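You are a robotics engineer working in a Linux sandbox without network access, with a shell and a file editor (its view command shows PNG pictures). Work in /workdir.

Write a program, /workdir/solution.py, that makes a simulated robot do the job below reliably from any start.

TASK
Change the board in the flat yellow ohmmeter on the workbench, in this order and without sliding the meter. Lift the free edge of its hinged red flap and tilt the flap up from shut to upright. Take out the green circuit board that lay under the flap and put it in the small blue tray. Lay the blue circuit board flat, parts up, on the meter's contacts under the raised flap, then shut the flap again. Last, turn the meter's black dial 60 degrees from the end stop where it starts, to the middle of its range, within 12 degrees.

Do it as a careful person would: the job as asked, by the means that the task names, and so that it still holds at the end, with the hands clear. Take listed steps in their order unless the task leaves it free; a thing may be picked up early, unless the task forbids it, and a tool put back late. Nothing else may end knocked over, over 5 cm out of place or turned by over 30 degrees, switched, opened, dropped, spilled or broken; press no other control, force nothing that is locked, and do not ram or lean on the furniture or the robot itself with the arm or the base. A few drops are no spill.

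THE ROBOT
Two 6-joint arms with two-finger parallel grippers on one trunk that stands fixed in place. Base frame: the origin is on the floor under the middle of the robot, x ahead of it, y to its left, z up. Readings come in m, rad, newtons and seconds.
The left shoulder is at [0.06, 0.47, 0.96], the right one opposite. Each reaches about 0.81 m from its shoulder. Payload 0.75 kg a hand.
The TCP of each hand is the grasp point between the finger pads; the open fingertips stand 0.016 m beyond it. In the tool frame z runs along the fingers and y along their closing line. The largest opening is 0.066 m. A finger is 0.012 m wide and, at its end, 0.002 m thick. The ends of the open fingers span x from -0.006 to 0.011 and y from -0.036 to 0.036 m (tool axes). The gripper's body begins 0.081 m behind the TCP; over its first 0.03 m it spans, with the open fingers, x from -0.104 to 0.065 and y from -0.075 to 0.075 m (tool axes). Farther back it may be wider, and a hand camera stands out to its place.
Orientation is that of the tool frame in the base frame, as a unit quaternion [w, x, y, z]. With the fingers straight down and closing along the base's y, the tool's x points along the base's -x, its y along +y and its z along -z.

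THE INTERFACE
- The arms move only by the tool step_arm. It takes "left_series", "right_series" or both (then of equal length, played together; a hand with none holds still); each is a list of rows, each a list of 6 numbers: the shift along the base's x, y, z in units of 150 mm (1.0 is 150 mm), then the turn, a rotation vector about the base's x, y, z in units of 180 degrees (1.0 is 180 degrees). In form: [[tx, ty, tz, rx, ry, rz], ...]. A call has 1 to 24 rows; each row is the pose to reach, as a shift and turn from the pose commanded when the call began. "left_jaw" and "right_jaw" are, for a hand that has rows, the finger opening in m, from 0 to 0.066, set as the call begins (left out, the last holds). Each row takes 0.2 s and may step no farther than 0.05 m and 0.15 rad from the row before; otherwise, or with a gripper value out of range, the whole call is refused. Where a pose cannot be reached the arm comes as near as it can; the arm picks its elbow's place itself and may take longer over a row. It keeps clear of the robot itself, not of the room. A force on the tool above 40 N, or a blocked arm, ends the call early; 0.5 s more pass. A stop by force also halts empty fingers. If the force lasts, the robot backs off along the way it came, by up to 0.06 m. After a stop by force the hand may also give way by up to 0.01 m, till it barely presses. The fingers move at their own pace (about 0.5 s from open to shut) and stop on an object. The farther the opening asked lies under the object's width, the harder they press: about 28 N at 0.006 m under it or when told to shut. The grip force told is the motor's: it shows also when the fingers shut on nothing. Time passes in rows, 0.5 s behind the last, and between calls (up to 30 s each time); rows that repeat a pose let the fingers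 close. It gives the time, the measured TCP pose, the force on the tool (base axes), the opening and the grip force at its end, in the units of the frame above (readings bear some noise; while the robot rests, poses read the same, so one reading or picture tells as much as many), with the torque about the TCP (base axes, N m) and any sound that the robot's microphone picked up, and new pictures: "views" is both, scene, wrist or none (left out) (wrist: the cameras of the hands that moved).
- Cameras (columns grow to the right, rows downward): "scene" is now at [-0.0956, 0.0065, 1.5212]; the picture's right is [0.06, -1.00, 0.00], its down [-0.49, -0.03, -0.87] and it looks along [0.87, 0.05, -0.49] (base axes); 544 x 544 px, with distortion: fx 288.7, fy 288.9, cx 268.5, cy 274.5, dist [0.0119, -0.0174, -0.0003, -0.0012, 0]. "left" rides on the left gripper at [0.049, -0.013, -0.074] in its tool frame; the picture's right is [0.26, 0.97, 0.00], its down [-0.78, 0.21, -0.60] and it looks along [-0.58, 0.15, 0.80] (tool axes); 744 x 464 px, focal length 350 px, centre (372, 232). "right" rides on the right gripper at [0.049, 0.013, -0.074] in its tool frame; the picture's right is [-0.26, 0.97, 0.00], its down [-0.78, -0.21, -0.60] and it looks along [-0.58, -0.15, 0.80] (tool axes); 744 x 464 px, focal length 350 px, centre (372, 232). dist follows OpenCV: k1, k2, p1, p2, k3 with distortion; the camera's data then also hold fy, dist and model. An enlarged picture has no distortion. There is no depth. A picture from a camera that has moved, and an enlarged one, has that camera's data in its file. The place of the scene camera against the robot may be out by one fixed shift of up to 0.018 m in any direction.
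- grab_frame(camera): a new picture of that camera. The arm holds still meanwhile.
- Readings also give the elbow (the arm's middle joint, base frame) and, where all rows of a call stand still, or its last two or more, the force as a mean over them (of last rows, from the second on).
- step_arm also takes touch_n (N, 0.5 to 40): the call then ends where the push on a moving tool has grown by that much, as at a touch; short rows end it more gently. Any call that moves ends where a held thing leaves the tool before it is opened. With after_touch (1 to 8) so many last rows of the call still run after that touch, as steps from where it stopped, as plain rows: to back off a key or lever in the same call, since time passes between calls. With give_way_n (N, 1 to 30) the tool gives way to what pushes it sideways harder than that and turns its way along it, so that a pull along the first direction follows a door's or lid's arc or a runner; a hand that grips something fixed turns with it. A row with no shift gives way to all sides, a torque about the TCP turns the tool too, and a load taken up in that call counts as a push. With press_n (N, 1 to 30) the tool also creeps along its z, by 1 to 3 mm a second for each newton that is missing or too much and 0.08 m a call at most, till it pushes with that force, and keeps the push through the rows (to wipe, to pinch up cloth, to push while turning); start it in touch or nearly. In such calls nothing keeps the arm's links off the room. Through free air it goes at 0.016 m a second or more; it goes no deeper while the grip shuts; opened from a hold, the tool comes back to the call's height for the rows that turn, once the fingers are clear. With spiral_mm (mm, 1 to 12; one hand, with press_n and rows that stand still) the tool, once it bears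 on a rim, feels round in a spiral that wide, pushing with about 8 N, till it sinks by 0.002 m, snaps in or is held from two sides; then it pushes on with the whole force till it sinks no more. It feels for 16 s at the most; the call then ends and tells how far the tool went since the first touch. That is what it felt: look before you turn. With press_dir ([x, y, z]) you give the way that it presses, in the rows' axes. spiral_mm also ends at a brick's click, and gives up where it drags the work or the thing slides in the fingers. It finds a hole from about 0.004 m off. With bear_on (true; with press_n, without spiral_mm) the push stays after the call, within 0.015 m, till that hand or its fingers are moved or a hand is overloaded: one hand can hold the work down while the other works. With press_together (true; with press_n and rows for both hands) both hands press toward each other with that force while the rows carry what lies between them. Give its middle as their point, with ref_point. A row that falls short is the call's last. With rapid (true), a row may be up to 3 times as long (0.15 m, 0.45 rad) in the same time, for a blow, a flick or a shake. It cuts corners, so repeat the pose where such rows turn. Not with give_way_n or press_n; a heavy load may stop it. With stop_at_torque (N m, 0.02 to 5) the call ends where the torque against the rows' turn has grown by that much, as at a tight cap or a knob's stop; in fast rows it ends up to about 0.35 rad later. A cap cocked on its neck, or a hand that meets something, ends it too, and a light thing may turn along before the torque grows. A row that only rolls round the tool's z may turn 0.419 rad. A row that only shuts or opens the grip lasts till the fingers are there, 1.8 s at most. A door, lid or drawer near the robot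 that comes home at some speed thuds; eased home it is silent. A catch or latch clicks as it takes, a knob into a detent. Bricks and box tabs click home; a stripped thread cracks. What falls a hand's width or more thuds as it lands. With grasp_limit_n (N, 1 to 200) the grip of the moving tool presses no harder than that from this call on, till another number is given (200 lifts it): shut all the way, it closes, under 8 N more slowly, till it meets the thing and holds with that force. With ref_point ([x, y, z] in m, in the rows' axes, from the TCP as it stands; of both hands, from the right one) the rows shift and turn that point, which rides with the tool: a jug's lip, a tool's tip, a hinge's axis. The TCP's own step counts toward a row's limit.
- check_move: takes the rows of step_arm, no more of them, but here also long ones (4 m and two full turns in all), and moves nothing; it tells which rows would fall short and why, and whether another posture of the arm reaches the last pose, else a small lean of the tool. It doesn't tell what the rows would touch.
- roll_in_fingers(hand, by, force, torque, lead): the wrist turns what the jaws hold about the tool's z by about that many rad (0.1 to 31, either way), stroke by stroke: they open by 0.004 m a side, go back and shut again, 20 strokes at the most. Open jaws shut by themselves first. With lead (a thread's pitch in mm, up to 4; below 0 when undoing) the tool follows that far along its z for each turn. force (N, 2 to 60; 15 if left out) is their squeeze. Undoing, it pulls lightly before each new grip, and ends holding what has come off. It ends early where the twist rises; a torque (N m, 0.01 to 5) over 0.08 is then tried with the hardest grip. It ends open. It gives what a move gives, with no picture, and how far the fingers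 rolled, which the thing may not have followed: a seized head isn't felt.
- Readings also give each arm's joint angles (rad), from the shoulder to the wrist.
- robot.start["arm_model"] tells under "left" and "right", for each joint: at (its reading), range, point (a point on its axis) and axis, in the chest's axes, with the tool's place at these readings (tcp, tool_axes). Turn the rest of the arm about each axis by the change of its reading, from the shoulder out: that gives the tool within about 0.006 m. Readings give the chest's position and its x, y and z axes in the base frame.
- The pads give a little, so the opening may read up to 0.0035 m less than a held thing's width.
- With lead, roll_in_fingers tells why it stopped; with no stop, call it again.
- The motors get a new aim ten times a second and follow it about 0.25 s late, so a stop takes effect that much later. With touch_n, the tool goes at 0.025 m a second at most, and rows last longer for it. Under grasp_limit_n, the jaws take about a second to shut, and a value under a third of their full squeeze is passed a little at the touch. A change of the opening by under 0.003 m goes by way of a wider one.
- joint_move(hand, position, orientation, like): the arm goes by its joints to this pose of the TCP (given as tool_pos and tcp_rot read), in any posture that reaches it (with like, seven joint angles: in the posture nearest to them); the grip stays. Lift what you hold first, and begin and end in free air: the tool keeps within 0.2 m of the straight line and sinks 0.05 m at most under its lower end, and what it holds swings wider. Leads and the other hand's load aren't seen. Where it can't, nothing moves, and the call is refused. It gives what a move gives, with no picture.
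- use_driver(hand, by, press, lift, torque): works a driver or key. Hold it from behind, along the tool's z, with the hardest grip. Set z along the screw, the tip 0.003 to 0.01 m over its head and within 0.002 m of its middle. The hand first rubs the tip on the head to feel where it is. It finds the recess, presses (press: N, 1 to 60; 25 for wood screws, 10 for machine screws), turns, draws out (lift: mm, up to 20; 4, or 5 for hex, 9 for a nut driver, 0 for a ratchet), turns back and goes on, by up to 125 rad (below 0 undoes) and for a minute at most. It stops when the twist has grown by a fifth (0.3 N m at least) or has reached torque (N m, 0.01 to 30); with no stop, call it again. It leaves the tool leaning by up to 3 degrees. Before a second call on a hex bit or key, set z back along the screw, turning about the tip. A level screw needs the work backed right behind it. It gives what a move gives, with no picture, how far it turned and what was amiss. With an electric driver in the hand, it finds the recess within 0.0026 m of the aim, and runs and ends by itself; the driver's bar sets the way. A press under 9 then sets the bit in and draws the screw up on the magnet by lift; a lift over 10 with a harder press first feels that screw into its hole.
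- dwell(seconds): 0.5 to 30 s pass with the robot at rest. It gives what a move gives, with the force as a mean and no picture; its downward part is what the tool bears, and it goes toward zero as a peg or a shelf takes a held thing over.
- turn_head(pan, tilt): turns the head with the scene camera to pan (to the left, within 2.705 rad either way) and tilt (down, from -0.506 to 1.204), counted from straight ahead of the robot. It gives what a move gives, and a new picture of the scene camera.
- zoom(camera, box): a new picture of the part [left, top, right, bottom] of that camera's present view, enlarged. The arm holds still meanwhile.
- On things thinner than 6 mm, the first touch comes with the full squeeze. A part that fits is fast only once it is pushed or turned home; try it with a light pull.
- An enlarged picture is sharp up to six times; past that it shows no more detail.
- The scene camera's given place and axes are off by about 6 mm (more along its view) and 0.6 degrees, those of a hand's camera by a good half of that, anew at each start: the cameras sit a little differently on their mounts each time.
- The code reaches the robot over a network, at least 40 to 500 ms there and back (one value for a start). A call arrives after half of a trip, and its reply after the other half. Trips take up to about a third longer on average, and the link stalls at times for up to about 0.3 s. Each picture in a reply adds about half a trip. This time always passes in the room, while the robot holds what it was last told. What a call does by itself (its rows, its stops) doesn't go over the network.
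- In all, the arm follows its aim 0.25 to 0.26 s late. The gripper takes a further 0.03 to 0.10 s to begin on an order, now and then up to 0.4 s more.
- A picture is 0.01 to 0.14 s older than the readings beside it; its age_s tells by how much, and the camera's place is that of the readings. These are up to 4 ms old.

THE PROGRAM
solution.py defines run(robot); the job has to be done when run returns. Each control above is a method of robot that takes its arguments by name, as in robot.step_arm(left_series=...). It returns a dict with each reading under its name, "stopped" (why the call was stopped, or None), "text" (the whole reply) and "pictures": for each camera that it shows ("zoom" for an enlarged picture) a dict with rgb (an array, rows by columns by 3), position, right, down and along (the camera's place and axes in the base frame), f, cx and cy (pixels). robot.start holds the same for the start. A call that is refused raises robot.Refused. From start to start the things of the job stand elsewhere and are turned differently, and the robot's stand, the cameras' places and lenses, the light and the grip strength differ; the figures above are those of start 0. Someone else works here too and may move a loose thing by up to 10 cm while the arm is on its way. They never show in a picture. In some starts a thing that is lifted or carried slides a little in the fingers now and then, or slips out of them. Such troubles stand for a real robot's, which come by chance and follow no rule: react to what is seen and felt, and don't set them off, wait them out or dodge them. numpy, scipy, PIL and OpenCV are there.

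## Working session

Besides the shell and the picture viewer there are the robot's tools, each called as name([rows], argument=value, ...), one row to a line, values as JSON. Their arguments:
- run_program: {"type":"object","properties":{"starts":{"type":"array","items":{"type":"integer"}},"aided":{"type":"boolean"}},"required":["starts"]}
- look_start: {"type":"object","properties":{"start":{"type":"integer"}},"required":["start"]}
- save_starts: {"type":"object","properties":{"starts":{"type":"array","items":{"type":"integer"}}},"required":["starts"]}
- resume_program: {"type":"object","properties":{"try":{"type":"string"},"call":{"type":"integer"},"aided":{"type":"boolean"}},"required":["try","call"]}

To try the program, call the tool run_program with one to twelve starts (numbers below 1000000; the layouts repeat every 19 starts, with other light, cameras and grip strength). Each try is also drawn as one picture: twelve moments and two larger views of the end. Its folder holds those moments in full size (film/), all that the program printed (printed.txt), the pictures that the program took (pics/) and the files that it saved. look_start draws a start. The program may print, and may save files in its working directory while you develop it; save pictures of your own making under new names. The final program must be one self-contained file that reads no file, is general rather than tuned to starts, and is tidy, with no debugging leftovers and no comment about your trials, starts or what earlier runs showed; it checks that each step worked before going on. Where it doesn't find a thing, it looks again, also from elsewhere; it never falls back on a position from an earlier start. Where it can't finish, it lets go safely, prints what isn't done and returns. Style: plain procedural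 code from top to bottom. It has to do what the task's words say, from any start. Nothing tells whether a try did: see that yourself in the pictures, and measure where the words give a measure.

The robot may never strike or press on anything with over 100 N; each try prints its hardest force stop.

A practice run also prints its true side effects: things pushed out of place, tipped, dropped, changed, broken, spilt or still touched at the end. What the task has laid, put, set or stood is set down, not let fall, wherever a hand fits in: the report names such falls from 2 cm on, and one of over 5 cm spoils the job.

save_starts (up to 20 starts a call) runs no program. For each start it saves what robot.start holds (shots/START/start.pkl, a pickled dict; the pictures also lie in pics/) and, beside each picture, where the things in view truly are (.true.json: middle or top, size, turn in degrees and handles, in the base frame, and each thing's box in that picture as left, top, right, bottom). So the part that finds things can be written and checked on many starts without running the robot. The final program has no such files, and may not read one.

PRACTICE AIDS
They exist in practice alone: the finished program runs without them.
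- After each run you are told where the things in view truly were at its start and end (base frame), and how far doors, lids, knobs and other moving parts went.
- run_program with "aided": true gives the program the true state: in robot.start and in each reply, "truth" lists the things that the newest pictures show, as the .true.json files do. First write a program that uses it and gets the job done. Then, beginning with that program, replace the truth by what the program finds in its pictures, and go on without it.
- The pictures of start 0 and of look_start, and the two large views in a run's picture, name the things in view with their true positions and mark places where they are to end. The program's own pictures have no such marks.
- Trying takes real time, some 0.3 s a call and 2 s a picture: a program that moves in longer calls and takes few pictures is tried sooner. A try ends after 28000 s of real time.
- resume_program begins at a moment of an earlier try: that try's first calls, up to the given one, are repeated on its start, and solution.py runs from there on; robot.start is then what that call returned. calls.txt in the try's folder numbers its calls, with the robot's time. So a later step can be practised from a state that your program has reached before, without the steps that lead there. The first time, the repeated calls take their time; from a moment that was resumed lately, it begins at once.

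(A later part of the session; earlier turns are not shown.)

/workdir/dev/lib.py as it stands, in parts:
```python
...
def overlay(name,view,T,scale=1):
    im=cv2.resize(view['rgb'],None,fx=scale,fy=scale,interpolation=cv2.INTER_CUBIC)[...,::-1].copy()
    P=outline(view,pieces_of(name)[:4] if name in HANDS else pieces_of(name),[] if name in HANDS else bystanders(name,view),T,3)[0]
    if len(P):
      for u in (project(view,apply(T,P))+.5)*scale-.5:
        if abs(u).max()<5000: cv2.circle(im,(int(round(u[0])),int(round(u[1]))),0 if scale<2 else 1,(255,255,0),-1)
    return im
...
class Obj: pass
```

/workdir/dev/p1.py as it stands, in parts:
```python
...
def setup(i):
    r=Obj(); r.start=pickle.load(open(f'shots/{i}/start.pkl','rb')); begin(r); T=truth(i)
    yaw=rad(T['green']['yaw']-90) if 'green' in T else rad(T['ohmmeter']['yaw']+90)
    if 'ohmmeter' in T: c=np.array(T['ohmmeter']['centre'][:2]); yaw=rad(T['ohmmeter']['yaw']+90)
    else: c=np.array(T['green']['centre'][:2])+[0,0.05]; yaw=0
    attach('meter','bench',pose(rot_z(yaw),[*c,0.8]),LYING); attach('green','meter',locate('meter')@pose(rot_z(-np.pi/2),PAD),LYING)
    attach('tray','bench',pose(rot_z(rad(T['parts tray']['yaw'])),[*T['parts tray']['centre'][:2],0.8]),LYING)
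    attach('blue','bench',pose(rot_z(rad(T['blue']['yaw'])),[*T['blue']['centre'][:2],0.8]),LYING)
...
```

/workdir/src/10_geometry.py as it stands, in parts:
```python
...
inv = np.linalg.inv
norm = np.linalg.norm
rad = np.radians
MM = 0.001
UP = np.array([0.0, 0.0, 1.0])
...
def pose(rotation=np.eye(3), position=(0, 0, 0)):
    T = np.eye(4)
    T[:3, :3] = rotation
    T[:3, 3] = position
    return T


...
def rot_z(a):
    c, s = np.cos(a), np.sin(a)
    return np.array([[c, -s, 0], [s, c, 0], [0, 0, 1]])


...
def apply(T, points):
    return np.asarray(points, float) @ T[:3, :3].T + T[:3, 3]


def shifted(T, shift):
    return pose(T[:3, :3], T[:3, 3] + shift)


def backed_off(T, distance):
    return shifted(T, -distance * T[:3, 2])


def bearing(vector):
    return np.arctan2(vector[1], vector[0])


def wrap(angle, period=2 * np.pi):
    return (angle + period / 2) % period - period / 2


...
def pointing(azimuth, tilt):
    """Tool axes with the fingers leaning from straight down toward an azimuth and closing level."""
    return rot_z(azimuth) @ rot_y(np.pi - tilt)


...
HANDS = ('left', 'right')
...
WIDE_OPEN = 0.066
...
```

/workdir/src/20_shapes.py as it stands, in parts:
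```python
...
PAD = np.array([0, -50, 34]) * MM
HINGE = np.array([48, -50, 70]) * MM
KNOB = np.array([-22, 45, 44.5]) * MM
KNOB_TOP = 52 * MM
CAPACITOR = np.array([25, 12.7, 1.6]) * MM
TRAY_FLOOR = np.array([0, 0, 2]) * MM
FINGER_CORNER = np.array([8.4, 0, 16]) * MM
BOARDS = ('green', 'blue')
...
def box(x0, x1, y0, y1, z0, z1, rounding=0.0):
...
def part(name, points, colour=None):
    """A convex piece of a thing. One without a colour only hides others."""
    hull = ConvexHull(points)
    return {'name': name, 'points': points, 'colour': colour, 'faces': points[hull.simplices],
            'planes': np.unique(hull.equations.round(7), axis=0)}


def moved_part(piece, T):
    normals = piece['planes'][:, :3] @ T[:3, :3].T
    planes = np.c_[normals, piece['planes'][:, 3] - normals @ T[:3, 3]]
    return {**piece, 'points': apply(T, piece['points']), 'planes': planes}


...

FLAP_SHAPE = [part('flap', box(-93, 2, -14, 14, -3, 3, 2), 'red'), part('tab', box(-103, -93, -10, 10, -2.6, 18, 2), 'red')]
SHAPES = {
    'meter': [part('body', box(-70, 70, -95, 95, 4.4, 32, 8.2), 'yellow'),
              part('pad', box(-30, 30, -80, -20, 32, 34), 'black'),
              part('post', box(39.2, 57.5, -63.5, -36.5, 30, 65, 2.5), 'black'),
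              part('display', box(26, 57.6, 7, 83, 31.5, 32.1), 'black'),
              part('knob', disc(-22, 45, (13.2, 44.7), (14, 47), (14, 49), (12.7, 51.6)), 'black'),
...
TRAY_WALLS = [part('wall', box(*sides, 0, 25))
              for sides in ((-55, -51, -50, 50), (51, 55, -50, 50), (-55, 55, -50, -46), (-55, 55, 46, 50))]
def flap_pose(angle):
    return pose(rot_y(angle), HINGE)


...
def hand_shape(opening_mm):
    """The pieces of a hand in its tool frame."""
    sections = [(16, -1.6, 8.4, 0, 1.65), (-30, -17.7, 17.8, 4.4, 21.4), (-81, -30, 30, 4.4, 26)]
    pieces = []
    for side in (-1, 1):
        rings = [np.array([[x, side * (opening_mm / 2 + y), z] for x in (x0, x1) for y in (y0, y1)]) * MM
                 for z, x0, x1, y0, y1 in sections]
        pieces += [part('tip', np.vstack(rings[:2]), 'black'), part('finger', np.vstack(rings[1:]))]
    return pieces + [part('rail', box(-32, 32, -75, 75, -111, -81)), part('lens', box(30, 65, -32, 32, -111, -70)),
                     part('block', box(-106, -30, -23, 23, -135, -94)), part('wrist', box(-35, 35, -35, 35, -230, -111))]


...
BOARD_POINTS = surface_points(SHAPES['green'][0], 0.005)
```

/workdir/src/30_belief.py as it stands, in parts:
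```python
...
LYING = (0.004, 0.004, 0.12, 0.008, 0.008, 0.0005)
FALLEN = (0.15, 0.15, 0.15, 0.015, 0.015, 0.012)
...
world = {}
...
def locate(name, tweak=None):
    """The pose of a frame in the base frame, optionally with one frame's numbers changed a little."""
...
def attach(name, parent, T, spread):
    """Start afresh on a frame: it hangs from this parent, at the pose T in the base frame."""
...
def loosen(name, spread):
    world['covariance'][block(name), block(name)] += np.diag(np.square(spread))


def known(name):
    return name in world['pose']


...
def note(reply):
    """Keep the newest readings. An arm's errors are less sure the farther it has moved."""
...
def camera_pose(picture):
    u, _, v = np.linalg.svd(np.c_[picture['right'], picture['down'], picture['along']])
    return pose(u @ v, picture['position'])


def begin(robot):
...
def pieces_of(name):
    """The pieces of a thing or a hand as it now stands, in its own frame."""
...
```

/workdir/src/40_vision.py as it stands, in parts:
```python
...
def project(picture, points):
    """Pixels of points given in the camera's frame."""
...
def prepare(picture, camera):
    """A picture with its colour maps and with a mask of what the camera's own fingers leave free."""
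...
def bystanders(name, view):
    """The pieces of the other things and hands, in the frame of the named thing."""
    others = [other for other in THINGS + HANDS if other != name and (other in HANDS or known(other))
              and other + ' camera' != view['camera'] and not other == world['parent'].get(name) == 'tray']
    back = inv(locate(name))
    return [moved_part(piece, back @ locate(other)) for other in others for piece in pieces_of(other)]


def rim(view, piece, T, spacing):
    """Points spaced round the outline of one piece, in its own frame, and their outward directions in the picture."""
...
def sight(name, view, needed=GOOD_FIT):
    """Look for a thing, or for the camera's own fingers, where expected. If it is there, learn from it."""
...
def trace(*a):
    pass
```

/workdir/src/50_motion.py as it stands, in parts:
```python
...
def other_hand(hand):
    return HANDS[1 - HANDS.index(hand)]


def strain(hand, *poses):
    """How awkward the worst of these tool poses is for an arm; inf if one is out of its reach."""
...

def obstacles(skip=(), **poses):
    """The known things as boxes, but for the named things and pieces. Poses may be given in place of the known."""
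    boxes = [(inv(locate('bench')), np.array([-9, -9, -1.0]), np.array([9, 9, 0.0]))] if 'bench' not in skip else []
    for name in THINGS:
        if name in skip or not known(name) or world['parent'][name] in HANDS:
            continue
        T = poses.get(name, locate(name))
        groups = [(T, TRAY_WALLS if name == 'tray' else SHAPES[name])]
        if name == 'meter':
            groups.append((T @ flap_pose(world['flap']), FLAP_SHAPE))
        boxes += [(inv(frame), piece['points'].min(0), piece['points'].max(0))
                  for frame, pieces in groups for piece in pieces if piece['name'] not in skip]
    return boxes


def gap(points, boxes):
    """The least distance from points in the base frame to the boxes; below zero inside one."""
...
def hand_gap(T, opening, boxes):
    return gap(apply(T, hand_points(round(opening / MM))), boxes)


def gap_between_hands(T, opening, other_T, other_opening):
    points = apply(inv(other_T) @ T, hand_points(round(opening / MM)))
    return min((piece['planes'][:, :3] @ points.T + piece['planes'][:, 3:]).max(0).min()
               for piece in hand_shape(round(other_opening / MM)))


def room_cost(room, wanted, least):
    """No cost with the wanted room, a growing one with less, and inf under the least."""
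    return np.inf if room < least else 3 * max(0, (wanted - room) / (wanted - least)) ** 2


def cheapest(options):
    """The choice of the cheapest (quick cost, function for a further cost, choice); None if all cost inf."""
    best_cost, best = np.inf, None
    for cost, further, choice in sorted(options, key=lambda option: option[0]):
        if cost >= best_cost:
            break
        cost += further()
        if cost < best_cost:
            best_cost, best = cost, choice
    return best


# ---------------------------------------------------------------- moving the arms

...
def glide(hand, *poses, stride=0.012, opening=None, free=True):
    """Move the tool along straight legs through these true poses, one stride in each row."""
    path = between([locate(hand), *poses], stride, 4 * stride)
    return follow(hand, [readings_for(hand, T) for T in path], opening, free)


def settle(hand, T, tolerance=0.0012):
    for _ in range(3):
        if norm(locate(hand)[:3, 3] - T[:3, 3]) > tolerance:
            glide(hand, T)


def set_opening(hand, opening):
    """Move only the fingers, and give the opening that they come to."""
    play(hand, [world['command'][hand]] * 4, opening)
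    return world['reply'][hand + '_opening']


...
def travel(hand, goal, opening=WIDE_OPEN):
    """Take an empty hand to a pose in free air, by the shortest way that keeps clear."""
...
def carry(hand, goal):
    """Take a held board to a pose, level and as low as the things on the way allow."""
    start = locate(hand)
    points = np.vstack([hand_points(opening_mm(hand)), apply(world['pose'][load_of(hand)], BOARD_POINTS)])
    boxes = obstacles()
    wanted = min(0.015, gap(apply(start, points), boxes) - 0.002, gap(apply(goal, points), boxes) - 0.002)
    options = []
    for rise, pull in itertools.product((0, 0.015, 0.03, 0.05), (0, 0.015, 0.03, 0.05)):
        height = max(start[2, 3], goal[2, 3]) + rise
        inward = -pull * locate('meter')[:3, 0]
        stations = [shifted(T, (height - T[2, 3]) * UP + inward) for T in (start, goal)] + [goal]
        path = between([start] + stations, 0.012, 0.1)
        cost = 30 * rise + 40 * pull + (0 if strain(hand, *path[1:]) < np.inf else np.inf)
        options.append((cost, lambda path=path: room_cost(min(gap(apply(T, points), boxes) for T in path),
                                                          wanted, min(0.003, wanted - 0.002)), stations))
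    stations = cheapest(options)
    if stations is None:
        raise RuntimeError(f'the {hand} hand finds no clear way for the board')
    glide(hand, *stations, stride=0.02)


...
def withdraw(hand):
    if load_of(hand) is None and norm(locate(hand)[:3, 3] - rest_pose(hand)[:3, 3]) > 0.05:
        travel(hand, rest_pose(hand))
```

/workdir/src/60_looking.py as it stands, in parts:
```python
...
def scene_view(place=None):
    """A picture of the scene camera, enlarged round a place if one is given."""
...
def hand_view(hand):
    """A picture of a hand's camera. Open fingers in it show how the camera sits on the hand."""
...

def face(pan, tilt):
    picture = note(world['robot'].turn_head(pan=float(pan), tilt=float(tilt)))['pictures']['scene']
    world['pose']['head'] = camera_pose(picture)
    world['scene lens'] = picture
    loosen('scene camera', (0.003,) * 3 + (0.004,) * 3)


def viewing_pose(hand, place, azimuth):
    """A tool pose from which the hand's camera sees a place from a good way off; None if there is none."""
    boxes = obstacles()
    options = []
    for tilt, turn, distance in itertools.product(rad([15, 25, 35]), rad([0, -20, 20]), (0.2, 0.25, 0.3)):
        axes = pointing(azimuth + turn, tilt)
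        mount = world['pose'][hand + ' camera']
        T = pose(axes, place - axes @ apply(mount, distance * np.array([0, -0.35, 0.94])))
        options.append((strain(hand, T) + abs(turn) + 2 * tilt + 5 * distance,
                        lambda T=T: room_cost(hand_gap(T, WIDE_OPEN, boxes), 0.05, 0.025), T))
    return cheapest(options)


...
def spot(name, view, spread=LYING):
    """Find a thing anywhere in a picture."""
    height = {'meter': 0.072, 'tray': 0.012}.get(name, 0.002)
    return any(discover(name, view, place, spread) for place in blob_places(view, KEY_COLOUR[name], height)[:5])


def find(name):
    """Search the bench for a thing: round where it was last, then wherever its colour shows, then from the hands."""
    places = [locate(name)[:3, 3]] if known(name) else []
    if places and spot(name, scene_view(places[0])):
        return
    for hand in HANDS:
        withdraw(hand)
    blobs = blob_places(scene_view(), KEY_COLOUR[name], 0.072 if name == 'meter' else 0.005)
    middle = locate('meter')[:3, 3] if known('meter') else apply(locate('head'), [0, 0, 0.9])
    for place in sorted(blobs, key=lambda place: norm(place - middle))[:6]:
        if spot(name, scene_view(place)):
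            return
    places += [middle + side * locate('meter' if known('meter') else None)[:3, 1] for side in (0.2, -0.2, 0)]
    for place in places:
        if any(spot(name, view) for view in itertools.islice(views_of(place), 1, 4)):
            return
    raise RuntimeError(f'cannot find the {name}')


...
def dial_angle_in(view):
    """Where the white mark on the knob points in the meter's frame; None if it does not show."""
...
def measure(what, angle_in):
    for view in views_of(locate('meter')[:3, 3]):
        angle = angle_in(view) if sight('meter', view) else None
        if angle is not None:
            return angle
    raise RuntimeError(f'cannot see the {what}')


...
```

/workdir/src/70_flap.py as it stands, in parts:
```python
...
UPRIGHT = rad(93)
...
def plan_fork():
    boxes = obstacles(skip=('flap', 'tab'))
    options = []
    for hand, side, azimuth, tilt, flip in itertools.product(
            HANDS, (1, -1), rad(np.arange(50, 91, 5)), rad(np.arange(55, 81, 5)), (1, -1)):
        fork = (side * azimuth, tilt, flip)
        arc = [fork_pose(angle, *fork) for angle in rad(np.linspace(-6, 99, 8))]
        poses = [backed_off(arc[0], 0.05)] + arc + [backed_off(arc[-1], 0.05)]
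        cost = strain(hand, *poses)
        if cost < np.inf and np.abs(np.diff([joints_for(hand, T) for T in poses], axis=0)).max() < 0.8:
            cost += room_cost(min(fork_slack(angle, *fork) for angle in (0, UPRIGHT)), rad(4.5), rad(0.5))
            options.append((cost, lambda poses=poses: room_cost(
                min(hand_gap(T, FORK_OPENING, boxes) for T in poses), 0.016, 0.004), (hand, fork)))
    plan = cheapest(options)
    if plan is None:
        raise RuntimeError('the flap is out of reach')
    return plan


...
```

View /tmp/m.png

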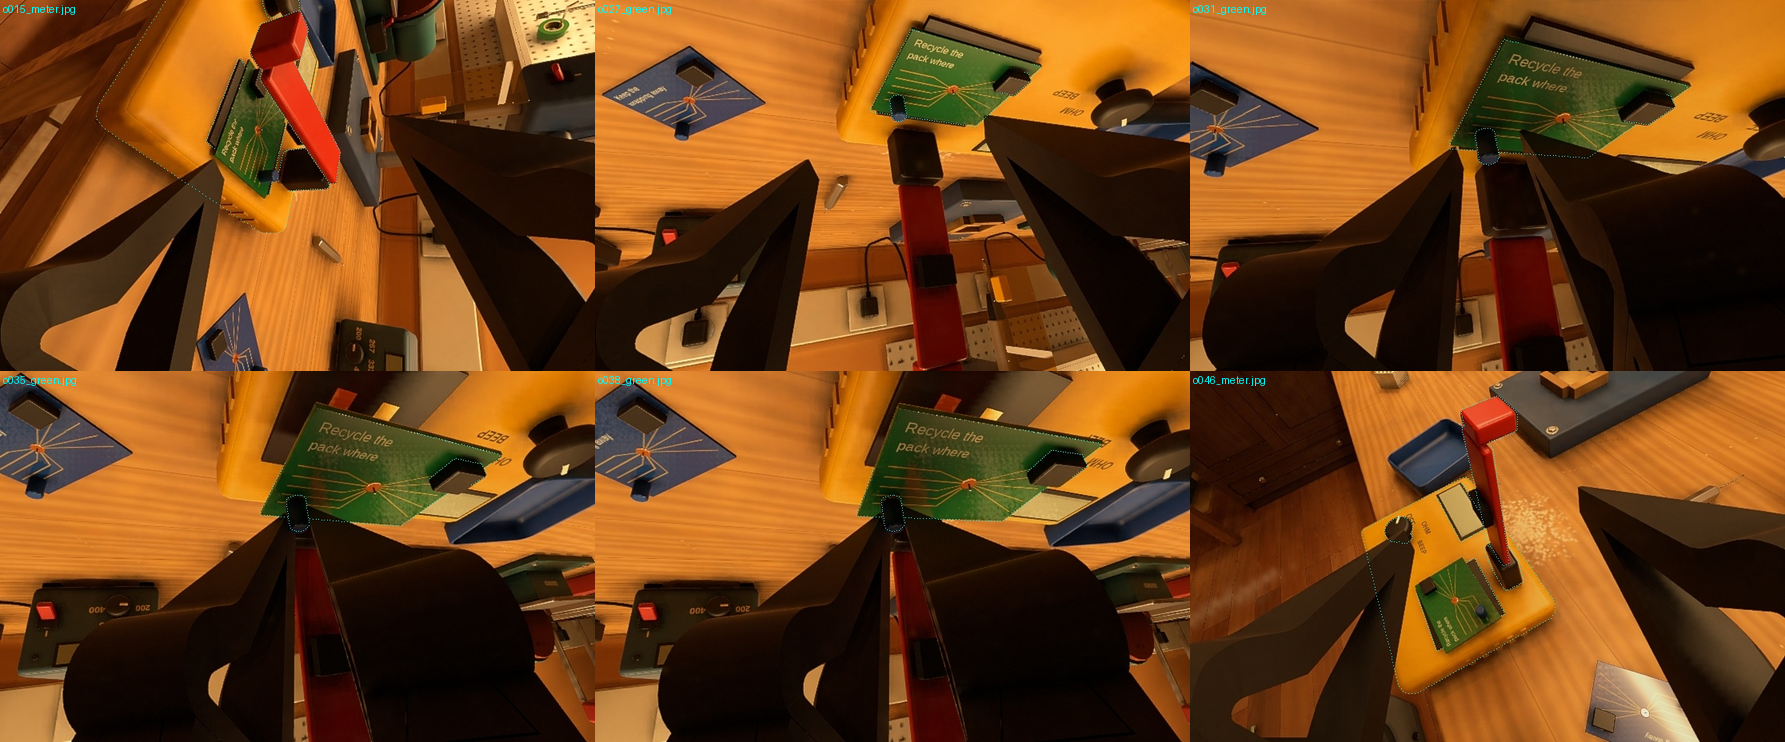

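```bash
cd /workdir && cat > dev/u3.py <<'EOF'
exec(open('/workdir/dev/lib.py').read())
start,L=pickle.load(open('runs/008_start0/calls.pkl','rb'))
n,w=pickle.load(open('runs/008_start0/snap_open.pkl','rb')); world.update(w); world['flap']=rad(94)
tr=trace; trace=lambda *a:0
ims=[]
for k,fl in((27,94),(46,94),(48,94),(15,0)):
    note(L[k-1][2]); world['flap']=rad(fl); v=prepare(L[k-1][2]['pictures']['right'],'right'); sight('meter',v); 
    T=inv(locate(v['camera']))@locate('meter')
    foot=moved_part(part('foot',box(-56,-40,-9,9,-10,-3),'black'),flap_pose(rad(fl)))
    im=overlay('meter',v,T,2); P,_=rim(v,foot,T,2); px=project(v,apply(T,P))
    for u in (px+.5)*2: cv2.circle(im,(int(u[0]),int(u[1])),1,(0,255,0),-1)
    c=(px.mean(0)*2).astype(int); im=cv2.copyMakeBorder(im,300,300,300,300,0); ims.append(np.clip(im[c[1]+50:c[1]+550,c[0]+100:c[0]+500]*1.8,0,255).astype(np.uint8))
cv2.imwrite('/tmp/a.png',np.hstack(ims))
# dial height
P=pickle.load(open('runs/006_start0/pics.pkl','rb'))
r=Obj(); r.start=pickle.load(open('shots/0/start.pkl','rb')); begin(r); note(P[0][4]); world['pose']['head']=camera_pose(P[0][3])
v=prepare(P[1][3],'scene'); spot('meter',v)
def dial(v):
    o=[]
    for z in(51,52,53,54):
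        globals()['KNOB_TOP']=z*MM; a=dial_angle_in(v); o.append(np.nan if a is None else np.degrees(a))
    return np.array(o)
print(dial(v))
for i in (4,5,12,13,14,15,19,20,21,22,23):
    tag,h,k,pic,rd=P[i]; note(rd); sight(h,prepare(pic,h),0.45); v=prepare(pic,h)
    if sight('meter',v): print(i,dial(v))
EOF
python3 dev/u3.py
```

```text
[47.7 54.2 60.6 67. ]
4 [nan nan nan nan]
5 [nan nan nan nan]
12 [46.  51.5 57.8 66.1]
13 [39.5 48.  58.4  nan]
14 [53.8 56.1 58.8 62.4]
15 [nan nan nan nan]
19 [nan nan nan nan]
20 [36.1 45.4 54.  62.5]
21 [29.7 44.4 57.3 70. ]
22 [25.1 42.8 58.1 72.8]
23 [28.6 42.  56.7 71.6]
```

View /tmp/a.png

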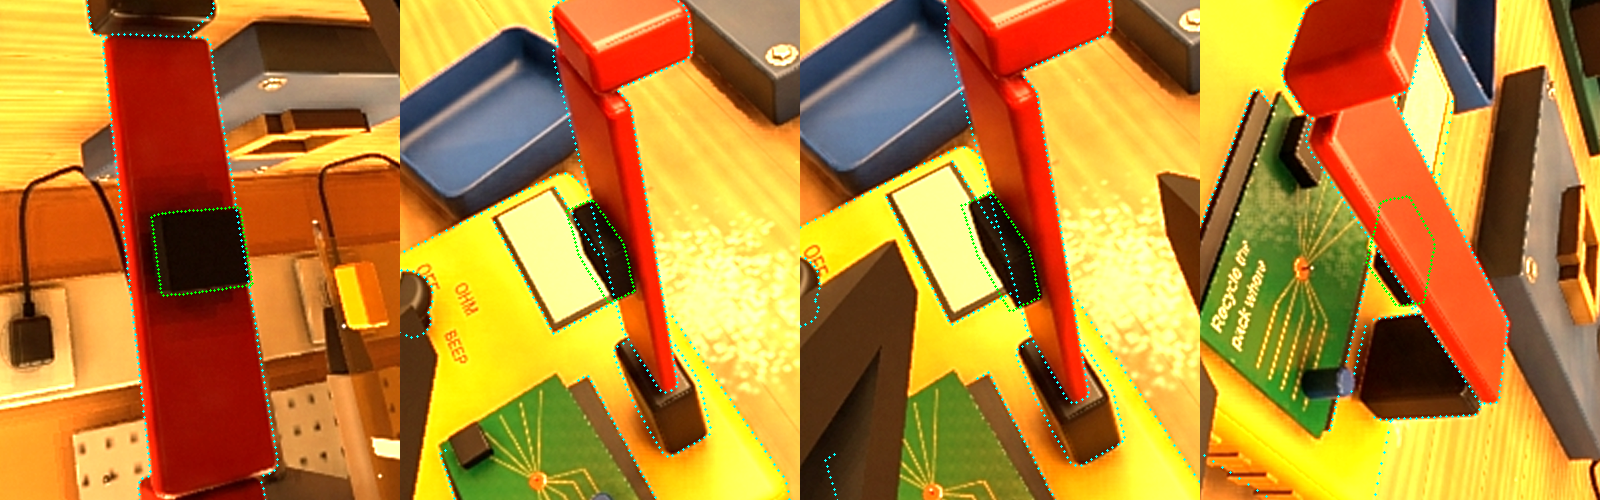

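```bash
cd /workdir && python3 - <<'EOF'
s=open('src/20_shapes.py').read()
s=s.replace("KNOB = np.array([-22, 45, 44.5]) * MM\nKNOB_TOP = 52 * MM\n","KNOB = np.array([-22, 45, 48]) * MM\nMARK_HEIGHT = 53.1 * MM\n")
s=s.replace("FLAP_SHAPE = [part('flap', box(-93, 2, -14, 14, -3, 3, 2), 'red'), part('tab', box(-103, -93, -10, 10, -2.6, 18, 2), 'red')]",
"""FLAP_SHAPE = [part('flap', box(-93, 2, -14, 14, -3, 3, 2), 'red'),
              part('tab', box(-103, -93, -10, 10, -2.6, 18, 2), 'red'),
              part('foot', box(-56, -40, -9, 9, -10, -3))]""")
s=s.replace("sections = [(16, -1.6, 8.4, 0, 1.65), (-30, -17.7, 17.8, 4.4, 21.4), (-81, -30, 30, 4.4, 26)]","sections = [(16, -1.6, 8.4, 0, 1.65), (-30, -17.7, 17.8, 4.4, 21.4), (-60, -30, 30, 4.4, 36), (-81, -30, 30, 4.4, 36)]")
open('src/20_shapes.py','w').write(s)
s=open('src/60_looking.py').read()
s=s.replace("KNOB_TOP","MARK_HEIGHT")
s=s.replace('''def face(pan, tilt):''','''def look(hand, *names):
    """Whether the hand's camera shows the first of these things where expected. The others steady the estimate."""
    view = hand_view(hand)
    return [sight(name, view) for name in reversed(names)][-1]


def face(pan, tilt):''')
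s=s.replace('''def find(name):''','''def find(name, spread=LYING):''').replace("spot(name, scene_view(places[0]))","spot(name, scene_view(places[0]), spread)").replace("spot(name, scene_view(place))","spot(name, scene_view(place), spread)").replace("any(spot(name, view) for","any(spot(name, view, spread) for")
open('src/60_looking.py','w').write(s)
s=open('src/40_vision.py').read()
s=s.replace("""              and other + ' camera' != view['camera'] and not other == world['parent'].get(name) == 'tray']
    back = inv(locate(name))
    return [moved_part(piece, back @ locate(other)) for other in others for piece in pieces_of(other)]""","""              and other + ' camera' != view['camera']]
    back = inv(locate(name))
    return [moved_part(piece, back @ locate(other))
            for other in others for piece in (TRAY_WALLS if other == 'tray' else pieces_of(other))]""")
open('src/40_vision.py','w').write(s)
s=open('src/50_motion.py').read()
a=s.index("def cheapest"); b=s.index("# ---------------------------------------------------------------- moving the arms")
s=s[:a]+'''def cheapest(options, enough=40):
    """The best of (quick cost, function for a further cost, choice), as (cost, choice); (inf, None) if there is none."""
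    best = (np.inf, None)
    for cost, further, choice in sorted(options, key=lambda option: option[0]):
        if cost >= best[0] or enough == 0:
            break
        cost += further()
        enough -= cost < np.inf
        if cost < best[0]:
            best = (cost, choice)
    return best


'''+s[b:]
s=s.replace("stations = cheapest(options)\n","stations = cheapest(options)[1]\n").replace("    glide(hand, *stations, stride=0.02)","    return glide(hand, *stations, stride=0.015)")
s=s.replace('''def obstacles(skip=(), **poses):
    """The known things as boxes, but for the named things and pieces. Poses may be given in place of the known."""''','''def obstacles(skip=()):
    """The bench and the things on it as boxes, but for the named things and pieces."""''').replace("T = poses.get(name, locate(name))","T = locate(name)")
open('src/50_motion.py','w').write(s)
s=open('src/60_looking.py').read()
s=s.replace("    return cheapest(options)\n","    return cheapest(options)[1]\n")
open('src/60_looking.py','w').write(s)
s=open('src/70_flap.py').read()
s=s.replace("plan = cheapest(options)\n","plan = cheapest(options)[1]\n").replace("skip=('flap', 'tab')","skip=('flap', 'tab', 'foot')")
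open('src/70_flap.py','w').write(s)
EOF
cat > src/80_boards.py <<'EOF'
# ---------------------------------------------------------------- the boards
# A board is taken by its capacitor, which can be gripped from any side. Where that arm cannot reach the goal,
# the other hand takes it over by its edges. A grip is a tool pose in the board's frame.

GOAL = {'green': 'tray', 'blue': 'meter'}
TILTS = rad(np.arange(25, 58, 4))
IN_HAND = (0.04, 0.04, 0.06, 0.0015, 0.0015, 0.0015)
LAID = (0.01, 0.01, 0.08, 0.003, 0.003, 0.0007)


def capacitor_grip(azimuth, tilt):
    axes = pointing(azimuth, tilt)
    return pose(axes, CAPACITOR + 0.002 * UP - axes @ FINGER_CORNER)


def edge_grip(azimuth, tilt):
    axes = pointing(azimuth, tilt)
    return pose(axes, np.array([-0.008 * np.cos(azimuth), 0, -0.0035]) - axes @ FINGER_CORNER)


def loose_opening(grip):
    """The opening at which a grip just lets go."""
    by_capacitor = norm(apply(grip, FINGER_CORNER) - CAPACITOR) < 0.014
    return 0.022 if by_capacitor else 0.058


def tilt_cost(tilt):
    return ((tilt - rad(33)) / rad(15)) ** 2


def resting_places(name):
    """The poses that a board may end in, each with a cost for lying askew."""
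    if name == 'blue':
        return [(0, locate('meter') @ pose(rot_z(yaw), PAD)) for yaw in rad([-90, 90])]
    return [(3 * wrap(yaw, np.pi / 2) ** 2, locate('tray') @ pose(rot_z(yaw), TRAY_FLOOR))
            for yaw in rad(np.arange(0, 360, 5))]


def plan_laying(name, hand, grip, places):
    """The best of these places to lay a board in this grip, as (cost, pose)."""
    boxes = obstacles(skip=(name, 'bench', 'pad', 'body'))
    options = []
    for cost, board in places:
        T = board @ grip
        options.append((cost + strain(hand, T, backed_off(T, 0.05), shifted(T, 0.04 * UP)), lambda T=T, board=board: room_cost(
            min(hand_gap(T, loose_opening(grip), boxes), gap(apply(board, BOARD_POINTS), boxes) + 0.003), 0.01, 0), board))
    return cheapest(options, 8)


def edge_grips(name, hand):
    """The edge grips in which a hand can take a board to its goal, with their costs."""
    grips = [(tilt_cost(tilt), edge_grip(azimuth, tilt)) for azimuth in (0, np.pi) for tilt in TILTS]
    costs = [cost + plan_laying(name, hand, grip, resting_places(name))[0] for cost, grip in grips]
    return [(cost, grip) for cost, (_, grip) in zip(costs, grips) if cost < np.inf]


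def plan_meeting(name, giver, grip, taker_grips):
    """Where to hold a board for the other hand, low over the bench, as (cost, (board pose, the taker's grip))."""
    taker = other_hand(giver)
    taker_grips = [(cost + room_cost(gap_between_hands(taken, WIDE_OPEN, grip, loose_opening(grip)), 0.012, 0.004), taken)
                   for cost, taken in taker_grips]
    taker_grips = [entry for entry in taker_grips if entry[0] < np.inf]
    boxes = obstacles(skip=(name,))
    meter = locate('meter')

    def room(board, taken):
        return min(gap(apply(board, BOARD_POINTS), boxes), hand_gap(board @ grip, 0.022, boxes),
                   hand_gap(board @ taken, WIDE_OPEN, boxes))

    options = []
    for back, side, yaw in itertools.product((-0.03, -0.01, 0.015), np.arange(-0.06, 0.22, 0.025),
                                             rad(np.arange(0, 360, 10) if taker_grips else [])):
        board = meter @ pose(rot_z(yaw), (back, side, 0.055))
        giver_cost = strain(giver, board @ grip, backed_off(board @ grip, 0.05))
        for cost, taken in taker_grips if giver_cost < np.inf else []:
            cost += giver_cost + strain(taker, board @ taken, backed_off(board @ taken, 0.06)) - 30 * back
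            for rise in (-0.015, 0, 0.015):
                raised = shifted(board, rise * UP)
                options.append((cost + 30 * rise + 1, lambda raised=raised, taken=taken: room_cost(
                    room(raised, taken), 0.016, 0.01), (raised, taken)))
    return cheapest(options, 8)


def plan_pick(name, board, onward):
    """The best way to take a board from this pose, as (cost, (hand, grip)); onward gives the cost of what follows."""
    boxes = obstacles(skip=(name, 'bench', 'pad'))
    options = []
    for hand, azimuth, tilt in itertools.product(HANDS, rad(np.arange(0, 360, 5)), TILTS):
        grip = capacitor_grip(azimuth, tilt)
        T = board @ grip

        def further(hand=hand, grip=grip, T=T):
            cost = onward(hand, grip)
            return cost + room_cost(hand_gap(T, loose_opening(grip), boxes), 0.006, 0.002) if cost < np.inf else cost

        options.append((strain(hand, T, backed_off(T, 0.05), shifted(T, 0.03 * UP)) + tilt_cost(tilt), further, (hand, grip)))
    return cheapest(options, 8)


def plan_route(name, board):
    """The pick that brings a board from this pose to its goal: with one hand if possible, else with two."""
    places = resting_places(name)
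    plan = plan_pick(name, board, lambda hand, grip: plan_laying(name, hand, grip, places)[0])
    if plan[1] is None:
        grips = {hand: edge_grips(name, other_hand(hand)) for hand in HANDS}
        plan = plan_pick(name, board, lambda hand, grip: plan_meeting(name, hand, grip, grips[hand])[0])
    return plan


def holds(hand, name):
    """Whether the board is still between the fingers. Its pose there is measured anew."""
    if world['reply'][hand + '_opening'] < 0.003:
        return False
    loosen(name, IN_HAND)
    view = hand_view(hand)
    sight('meter', view)
    if not sight(name, view):
        loosen(name, 4 * np.array(IN_HAND))
        sight(name, view)
    return world['reply'][hand + '_opening'] >= 0.003


def grip_of(name):
    return inv(world['pose'][name])


def pick(name, hand, grip):
    withdraw(other_hand(hand))
    travel(hand, backed_off(locate(name) @ grip, 0.05))
    if not look(hand, name, 'meter'):
        return False
    glide(hand, backed_off(locate(name) @ grip, 0.015), opening=loose_opening(grip))
    if look(hand, name):
        glide(hand, locate(name) @ grip, stride=0.005)
        settle(hand, locate(name) @ grip)
        if 0.003 < set_opening(hand, 0) < 0.012:
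            attach(name, hand, locate(name), IN_HAND)
            glide(hand, shifted(locate(hand), 0.012 * UP), stride=0.004)
            return True
        set_opening(hand, loose_opening(grip))
    glide(hand, backed_off(locate(hand), 0.05))
    return False


def hand_over(name, giver, board, taken):
    taker = other_hand(giver)
    if not carry(giver, board @ grip_of(name)) or not holds(giver, name):
        return
    travel(taker, backed_off(locate(name) @ taken, 0.06))
    for distance in (0.025, 0):
        if not look(taker, name, 'meter'):
            return
        glide(taker, backed_off(locate(name) @ taken, distance), stride=0.006)
    settle(taker, locate(name) @ taken)
    if not 0.044 < set_opening(taker, 0) < 0.054:
        set_opening(taker, WIDE_OPEN)
        glide(taker, backed_off(locate(taker), 0.06))
        return
    attach(name, taker, locate(name), IN_HAND)
    set_opening(giver, 0.022)
    glide(giver, backed_off(locate(giver), 0.03), stride=0.008)
    glide(giver, backed_off(locate(giver), 0.05), opening=WIDE_OPEN)


def lay(name, hand, board, support):
    """Set the held board down at this pose on its support, let go and back away."""
    local = inv(locate(support)) @ board

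    def target(height):
        T = locate(support) @ local @ grip_of(name)
        return shifted(T, (height + max(0, (locate(support) @ local)[2, 3] + 0.0005 - apply(T, FINGER_CORNER)[2])) * UP)

    if not carry(hand, target(0.038 if support == 'tray' else 0.02)) or not holds(hand, name):
        return
    if support == 'tray':
        sight('tray', hand_view(other_hand(hand)))
    settle(hand, target(0.038 if support == 'tray' else 0.02), 0.003)
    if not glide(hand, target(0.005), stride=0.005) or not holds(hand, name):
        return
    glide(hand, target(0), stride=0.003, free=False)
    opening = loose_opening(grip_of(name))
    set_opening(hand, opening)
    attach(name, support, locate(support) @ local, LAID)
    glide(hand, backed_off(locate(hand), 0.05), stride=0.008)
    look(hand, name, support)


def in_place(name):
    board = inv(locate(GOAL[name])) @ locate(name)
    if name == 'green':
        corners = np.abs(apply(board, SHAPES[name][0]['points']))
        return (corners < (0.055, 0.05, 0.012)).all()
    return (np.abs(board[:3, 3] - PAD) < (0.004, 0.004, 0.003)).all() and abs(board[0, 0]) < 0.12 and board[2, 2] > 0.997


def move_board(name):
    for _ in range(12):
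        hand = world['parent'][name]
        trace('state', name, hand)
        if hand not in HANDS:
            if in_place(name):
                return
            plan = plan_route(name, locate(name))[1]
            if plan is None:
                raise RuntimeError(f'the {name} board is out of reach')
            if not pick(name, *plan):
                find(name, FALLEN)
        elif not holds(hand, name):
            attach(name, 'bench', locate(name), FALLEN)
            glide(hand, backed_off(locate(hand), 0.05))
            find(name, FALLEN)
        elif (board := plan_laying(name, hand, grip_of(name), resting_places(name))[1]) is not None:
            lay(name, hand, board, GOAL[name])
        elif (meeting := plan_meeting(name, hand, grip_of(name), edge_grips(name, other_hand(hand)))[1]) is not None:
            hand_over(name, hand, *meeting)
        else:
            raise RuntimeError(f'the {name} board has no way on')
    raise RuntimeError(f'the {name} board does not get into place')


EOF
cat > src/85_dial.py <<'EOF'
# ---------------------------------------------------------------- the dial

DIAL_TURN = rad(60)
KNOB_OPENING = 0.044


def knob_pose(azimuth, tilt):
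    axes = pointing(azimuth, tilt)
    return locate('meter') @ pose(axes, KNOB - axes @ [0.0034, 0, 0.007])


def plan_stroke(turn):
    """A grip on the knob for as much of this turn as one stroke can do: (hand, azimuth, tilt, the stroke's turn)."""
    boxes = obstacles(skip=('knob', 'stem', 'body', 'display'))
    options = []
    for hand, azimuth, tilt, strokes in itertools.product(HANDS, rad(np.arange(-180, 180, 5)), TILTS, (1, 2, 3)):
        arc = [knob_pose(azimuth + share * turn / strokes, tilt) for share in np.linspace(0, 1, 4)]
        poses = arc + [backed_off(arc[0], 0.05), backed_off(arc[-1], 0.05)]
        options.append((strain(hand, *poses) + tilt_cost(tilt) / 2 + 2 * strokes, lambda poses=poses: room_cost(
            min(hand_gap(T, KNOB_OPENING, boxes) for T in poses), 0.014, 0.005), (hand, azimuth, tilt, turn / strokes)))
    plan = cheapest(options)[1]
    if plan is None:
        raise RuntimeError('the dial is out of reach')
    return plan


def stroke_dial(turn):
    hand, azimuth, tilt, turn = plan_stroke(turn)
    withdraw(other_hand(hand))
    travel(hand, backed_off(knob_pose(azimuth, tilt), 0.05))
    look(hand, 'meter')
    glide(hand, backed_off(knob_pose(azimuth, tilt), 0.02), opening=KNOB_OPENING)
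    look(hand, 'meter')
    glide(hand, knob_pose(azimuth, tilt), stride=0.005)
    settle(hand, knob_pose(azimuth, tilt))
    if 0.022 < set_opening(hand, 0) < 0.032:
        arc = azimuth + np.linspace(0, turn, int(abs(turn) / rad(3)) + 2)[1:]
        glide(hand, *[knob_pose(angle, tilt) for angle in arc], stride=0.015, free=False)
    set_opening(hand, KNOB_OPENING)
    glide(hand, backed_off(locate(hand), 0.05), stride=0.01)


def set_dial(goal):
    for strokes in range(7):
        turn = wrap(goal - measure('dial', dial_angle_in))
        if abs(turn) < rad(5 if strokes < 4 else 9):
            return
        if strokes < 6:
            stroke_dial(turn)
    raise RuntimeError(f'the dial stays {abs(np.degrees(turn)):.0f} degrees off')


EOF
cat > dev/p2.py <<'EOF'
__name__='x'; exec(open('/workdir/dev/p1.py').read())
def desc(T): return '%d/%d'%(round(np.degrees(wrap(bearing(T[:3,2])))),round(np.degrees(np.arccos(-T[2,2]))))
for i in (map(int,sys.argv[1:]) if sys.argv[1:] else range(19)):
    setup(i); world['flap']=UPRIGHT; o=[str(i)]
    for name in BOARDS:
        t=time.time(); c,p=plan_route(name,locate(name))
        if p is None: o.append(name+' NONE %.0fs'%(time.time()-t)); continue
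        h,g=p; o.append('| %s %s %s c%.1f'%(name,h,desc(locate(name)@g),c))
        b=plan_laying(name,h,g,resting_places(name))[1]
        if b is None:
            b,g2=plan_meeting(name,h,g,edge_grips(name,other_hand(h)))[1]; o.append('meet %s %s %s gap %.0f'%((inv(locate('meter'))@b)[:3,3]*1000,desc(b@g),desc(b@g2),1000*gap_between_hands(g2,WIDE_OPEN,g,0.022))); h=other_hand(h); g=g2
            b=plan_laying(name,h,g,resting_places(name))[1]
        o.append('lay %s room %.0f %.0fs'%(desc(b@g),1000*hand_gap(b@g,loose_opening(g),obstacles(skip=(name,'bench','pad','body'))),time.time()-t))
        attach(name,GOAL[name],b,LAID)
    world['flap']=0; t=time.time(); h,a,tl,tu=plan_stroke(-DIAL_TURN); o.append('| dial %s %s %.0fs'%(h,np.degrees([a,tl,tu]),time.time()-t))
    print(*o,flush=True)
EOF
timeout 550 python3 dev/p2.py
```

```text
0 | green right 60/53 c8.8 meet [-30. 115.  55.] 60/53 -90/37 gap 12 lay -70/37 room 2 4s | blue right 54/37 c0.1 lay 10/37 room 35 0s | dial left [-10.  49. -60.] 1s
1 | green left 40/33 c1.0 lay 128/33 room 4 1s | blue left 28/33 c0.0 lay 55/33 room 19 0s | dial left [-115.   33.  -60.] 1s
2 | green right 55/49 c6.1 meet [-30.  40.  70.] 65/49 -80/41 gap 13 lay -62/41 room 2 3s | blue right 51/57 c3.0 lay -15/57 room 18 0s | dial left [-10.  41. -60.] 1s
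3 | green right 55/57 c8.1 meet [-30. 140.  55.] 65/57 -80/33 gap 10 lay -44/33 room 0 5s | blue right 58/45 c0.7 lay -20/45 room 17 0s | dial left [-15.  57. -60.] 1s
4 | green right 55/57 c8.8 meet [-30.  65.  70.] 65/57 -80/33 gap 10 lay -18/33 room 0 3s | blue right 23/45 c0.7 lay 30/45 room 40 0s | dial left [-10.  37. -60.] 1s
5 | green right 55/49 c6.2 meet [-30.  65.  70.] 65/49 -80/41 gap 13 lay 14/41 room 2 3s | blue right -3/45 c0.9 lay 75/45 room 15 0s | dial left [-10.  45. -60.] 1s
6 | green right 55/49 c6.1 meet [-30.  90.  70.] 65/49 -80/41 gap 13 lay -38/41 room 2 4s | blue right -10/33 c0.0 lay 15/33 room 19 0s | dial left [-15.  53. -60.] 1s
7 | green right 55/49 c6.2 meet [-30.  15.  70.] 65/49 -80/41 gap 13 lay 0/41 room 2 3s | blue right -27/41 c0.6 lay 60/41 room 24 0s | dial left [-10.  37. -60.] 1s
8 | green right 40/57 c9.6 meet [-30. 140.  55.] 60/57 -70/41 gap 15 lay -66/41 room 2 9s | blue right -72/33 c0.0 lay 25/33 room 21 0s | dial right [ 20.  53. -30.] 1s
9 | green right 55/49 c5.7 meet [-30. 115.  55.] 65/49 -80/41 gap 13 lay -81/41 room 2 5s | blue right 43/33 c0.0 lay 15/33 room 30 0s | dial right [ 20.  53. -30.] 1s
10 | green right 55/49 c6.1 meet [-30.  90.  70.] 65/49 -80/41 gap 13 lay -3/41 room 2 3s | blue right 34/33 c0.0 lay 20/33 room 30 0s | dial left [-10.  49. -60.] 1s
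11 | green right 60/49 c7.1 meet [-30. 115.  55.] 60/49 -90/37 gap 8 lay -31/37 room 5 4s | blue right 38/33 c0.0 lay 20/33 room 30 0s | dial left [-10.  49. -60.] 1s
12 | green right 40/53 c8.1 meet [-30. 140.  55.] 60/53 -70/41 gap 14 lay -87/41 room 2 7s | blue right 18/33 c0.0 lay 5/33 room 32 0s | dial right [ 20.  53. -30.] 1s
13 | green right 40/57 c15.0 meet [-30. 165.  70.] 60/57 -70/33 gap 4 lay -7/33 room 0 5s | blue right -29/33 c0.0 lay 60/33 room 16 0s | dial right [ 20.  53. -30.] 2s
14 | green right 55/49 c5.6 meet [-30. 115.  55.] 65/49 -80/41 gap 13 lay 3/41 room 2 4s | blue right 65/41 c0.7 lay -25/41 room 15 0s | dial left [-15.  57. -60.] 1s
15 green NONE 1s | blue right 9/41 c2.2 lay 5/41 room 2 0s | dial right [ 40.  37. -60.] 1s
16 | green right 55/49 c5.7 meet [-30. 115.  55.] 65/49 -80/41 gap 13 lay -70/41 room 2 4s | blue right -40/33 c0.0 lay 60/33 room 16 0s | dial right [ 20.  53. -30.] 1s
17 | green right 55/49 c6.4 meet [-30.  90.  70.] 65/49 -80/41 gap 13 lay 0/41 room 2 3s | blue right 13/49 c2.9 lay 90/49 room 6 0s | dial left [-15.  53. -60.] 1s
18 green NONE 4s | blue right 43/33 c2.3 lay 30/33 room 2 0s | dial right [ 20.  53. -20.] 1s
```

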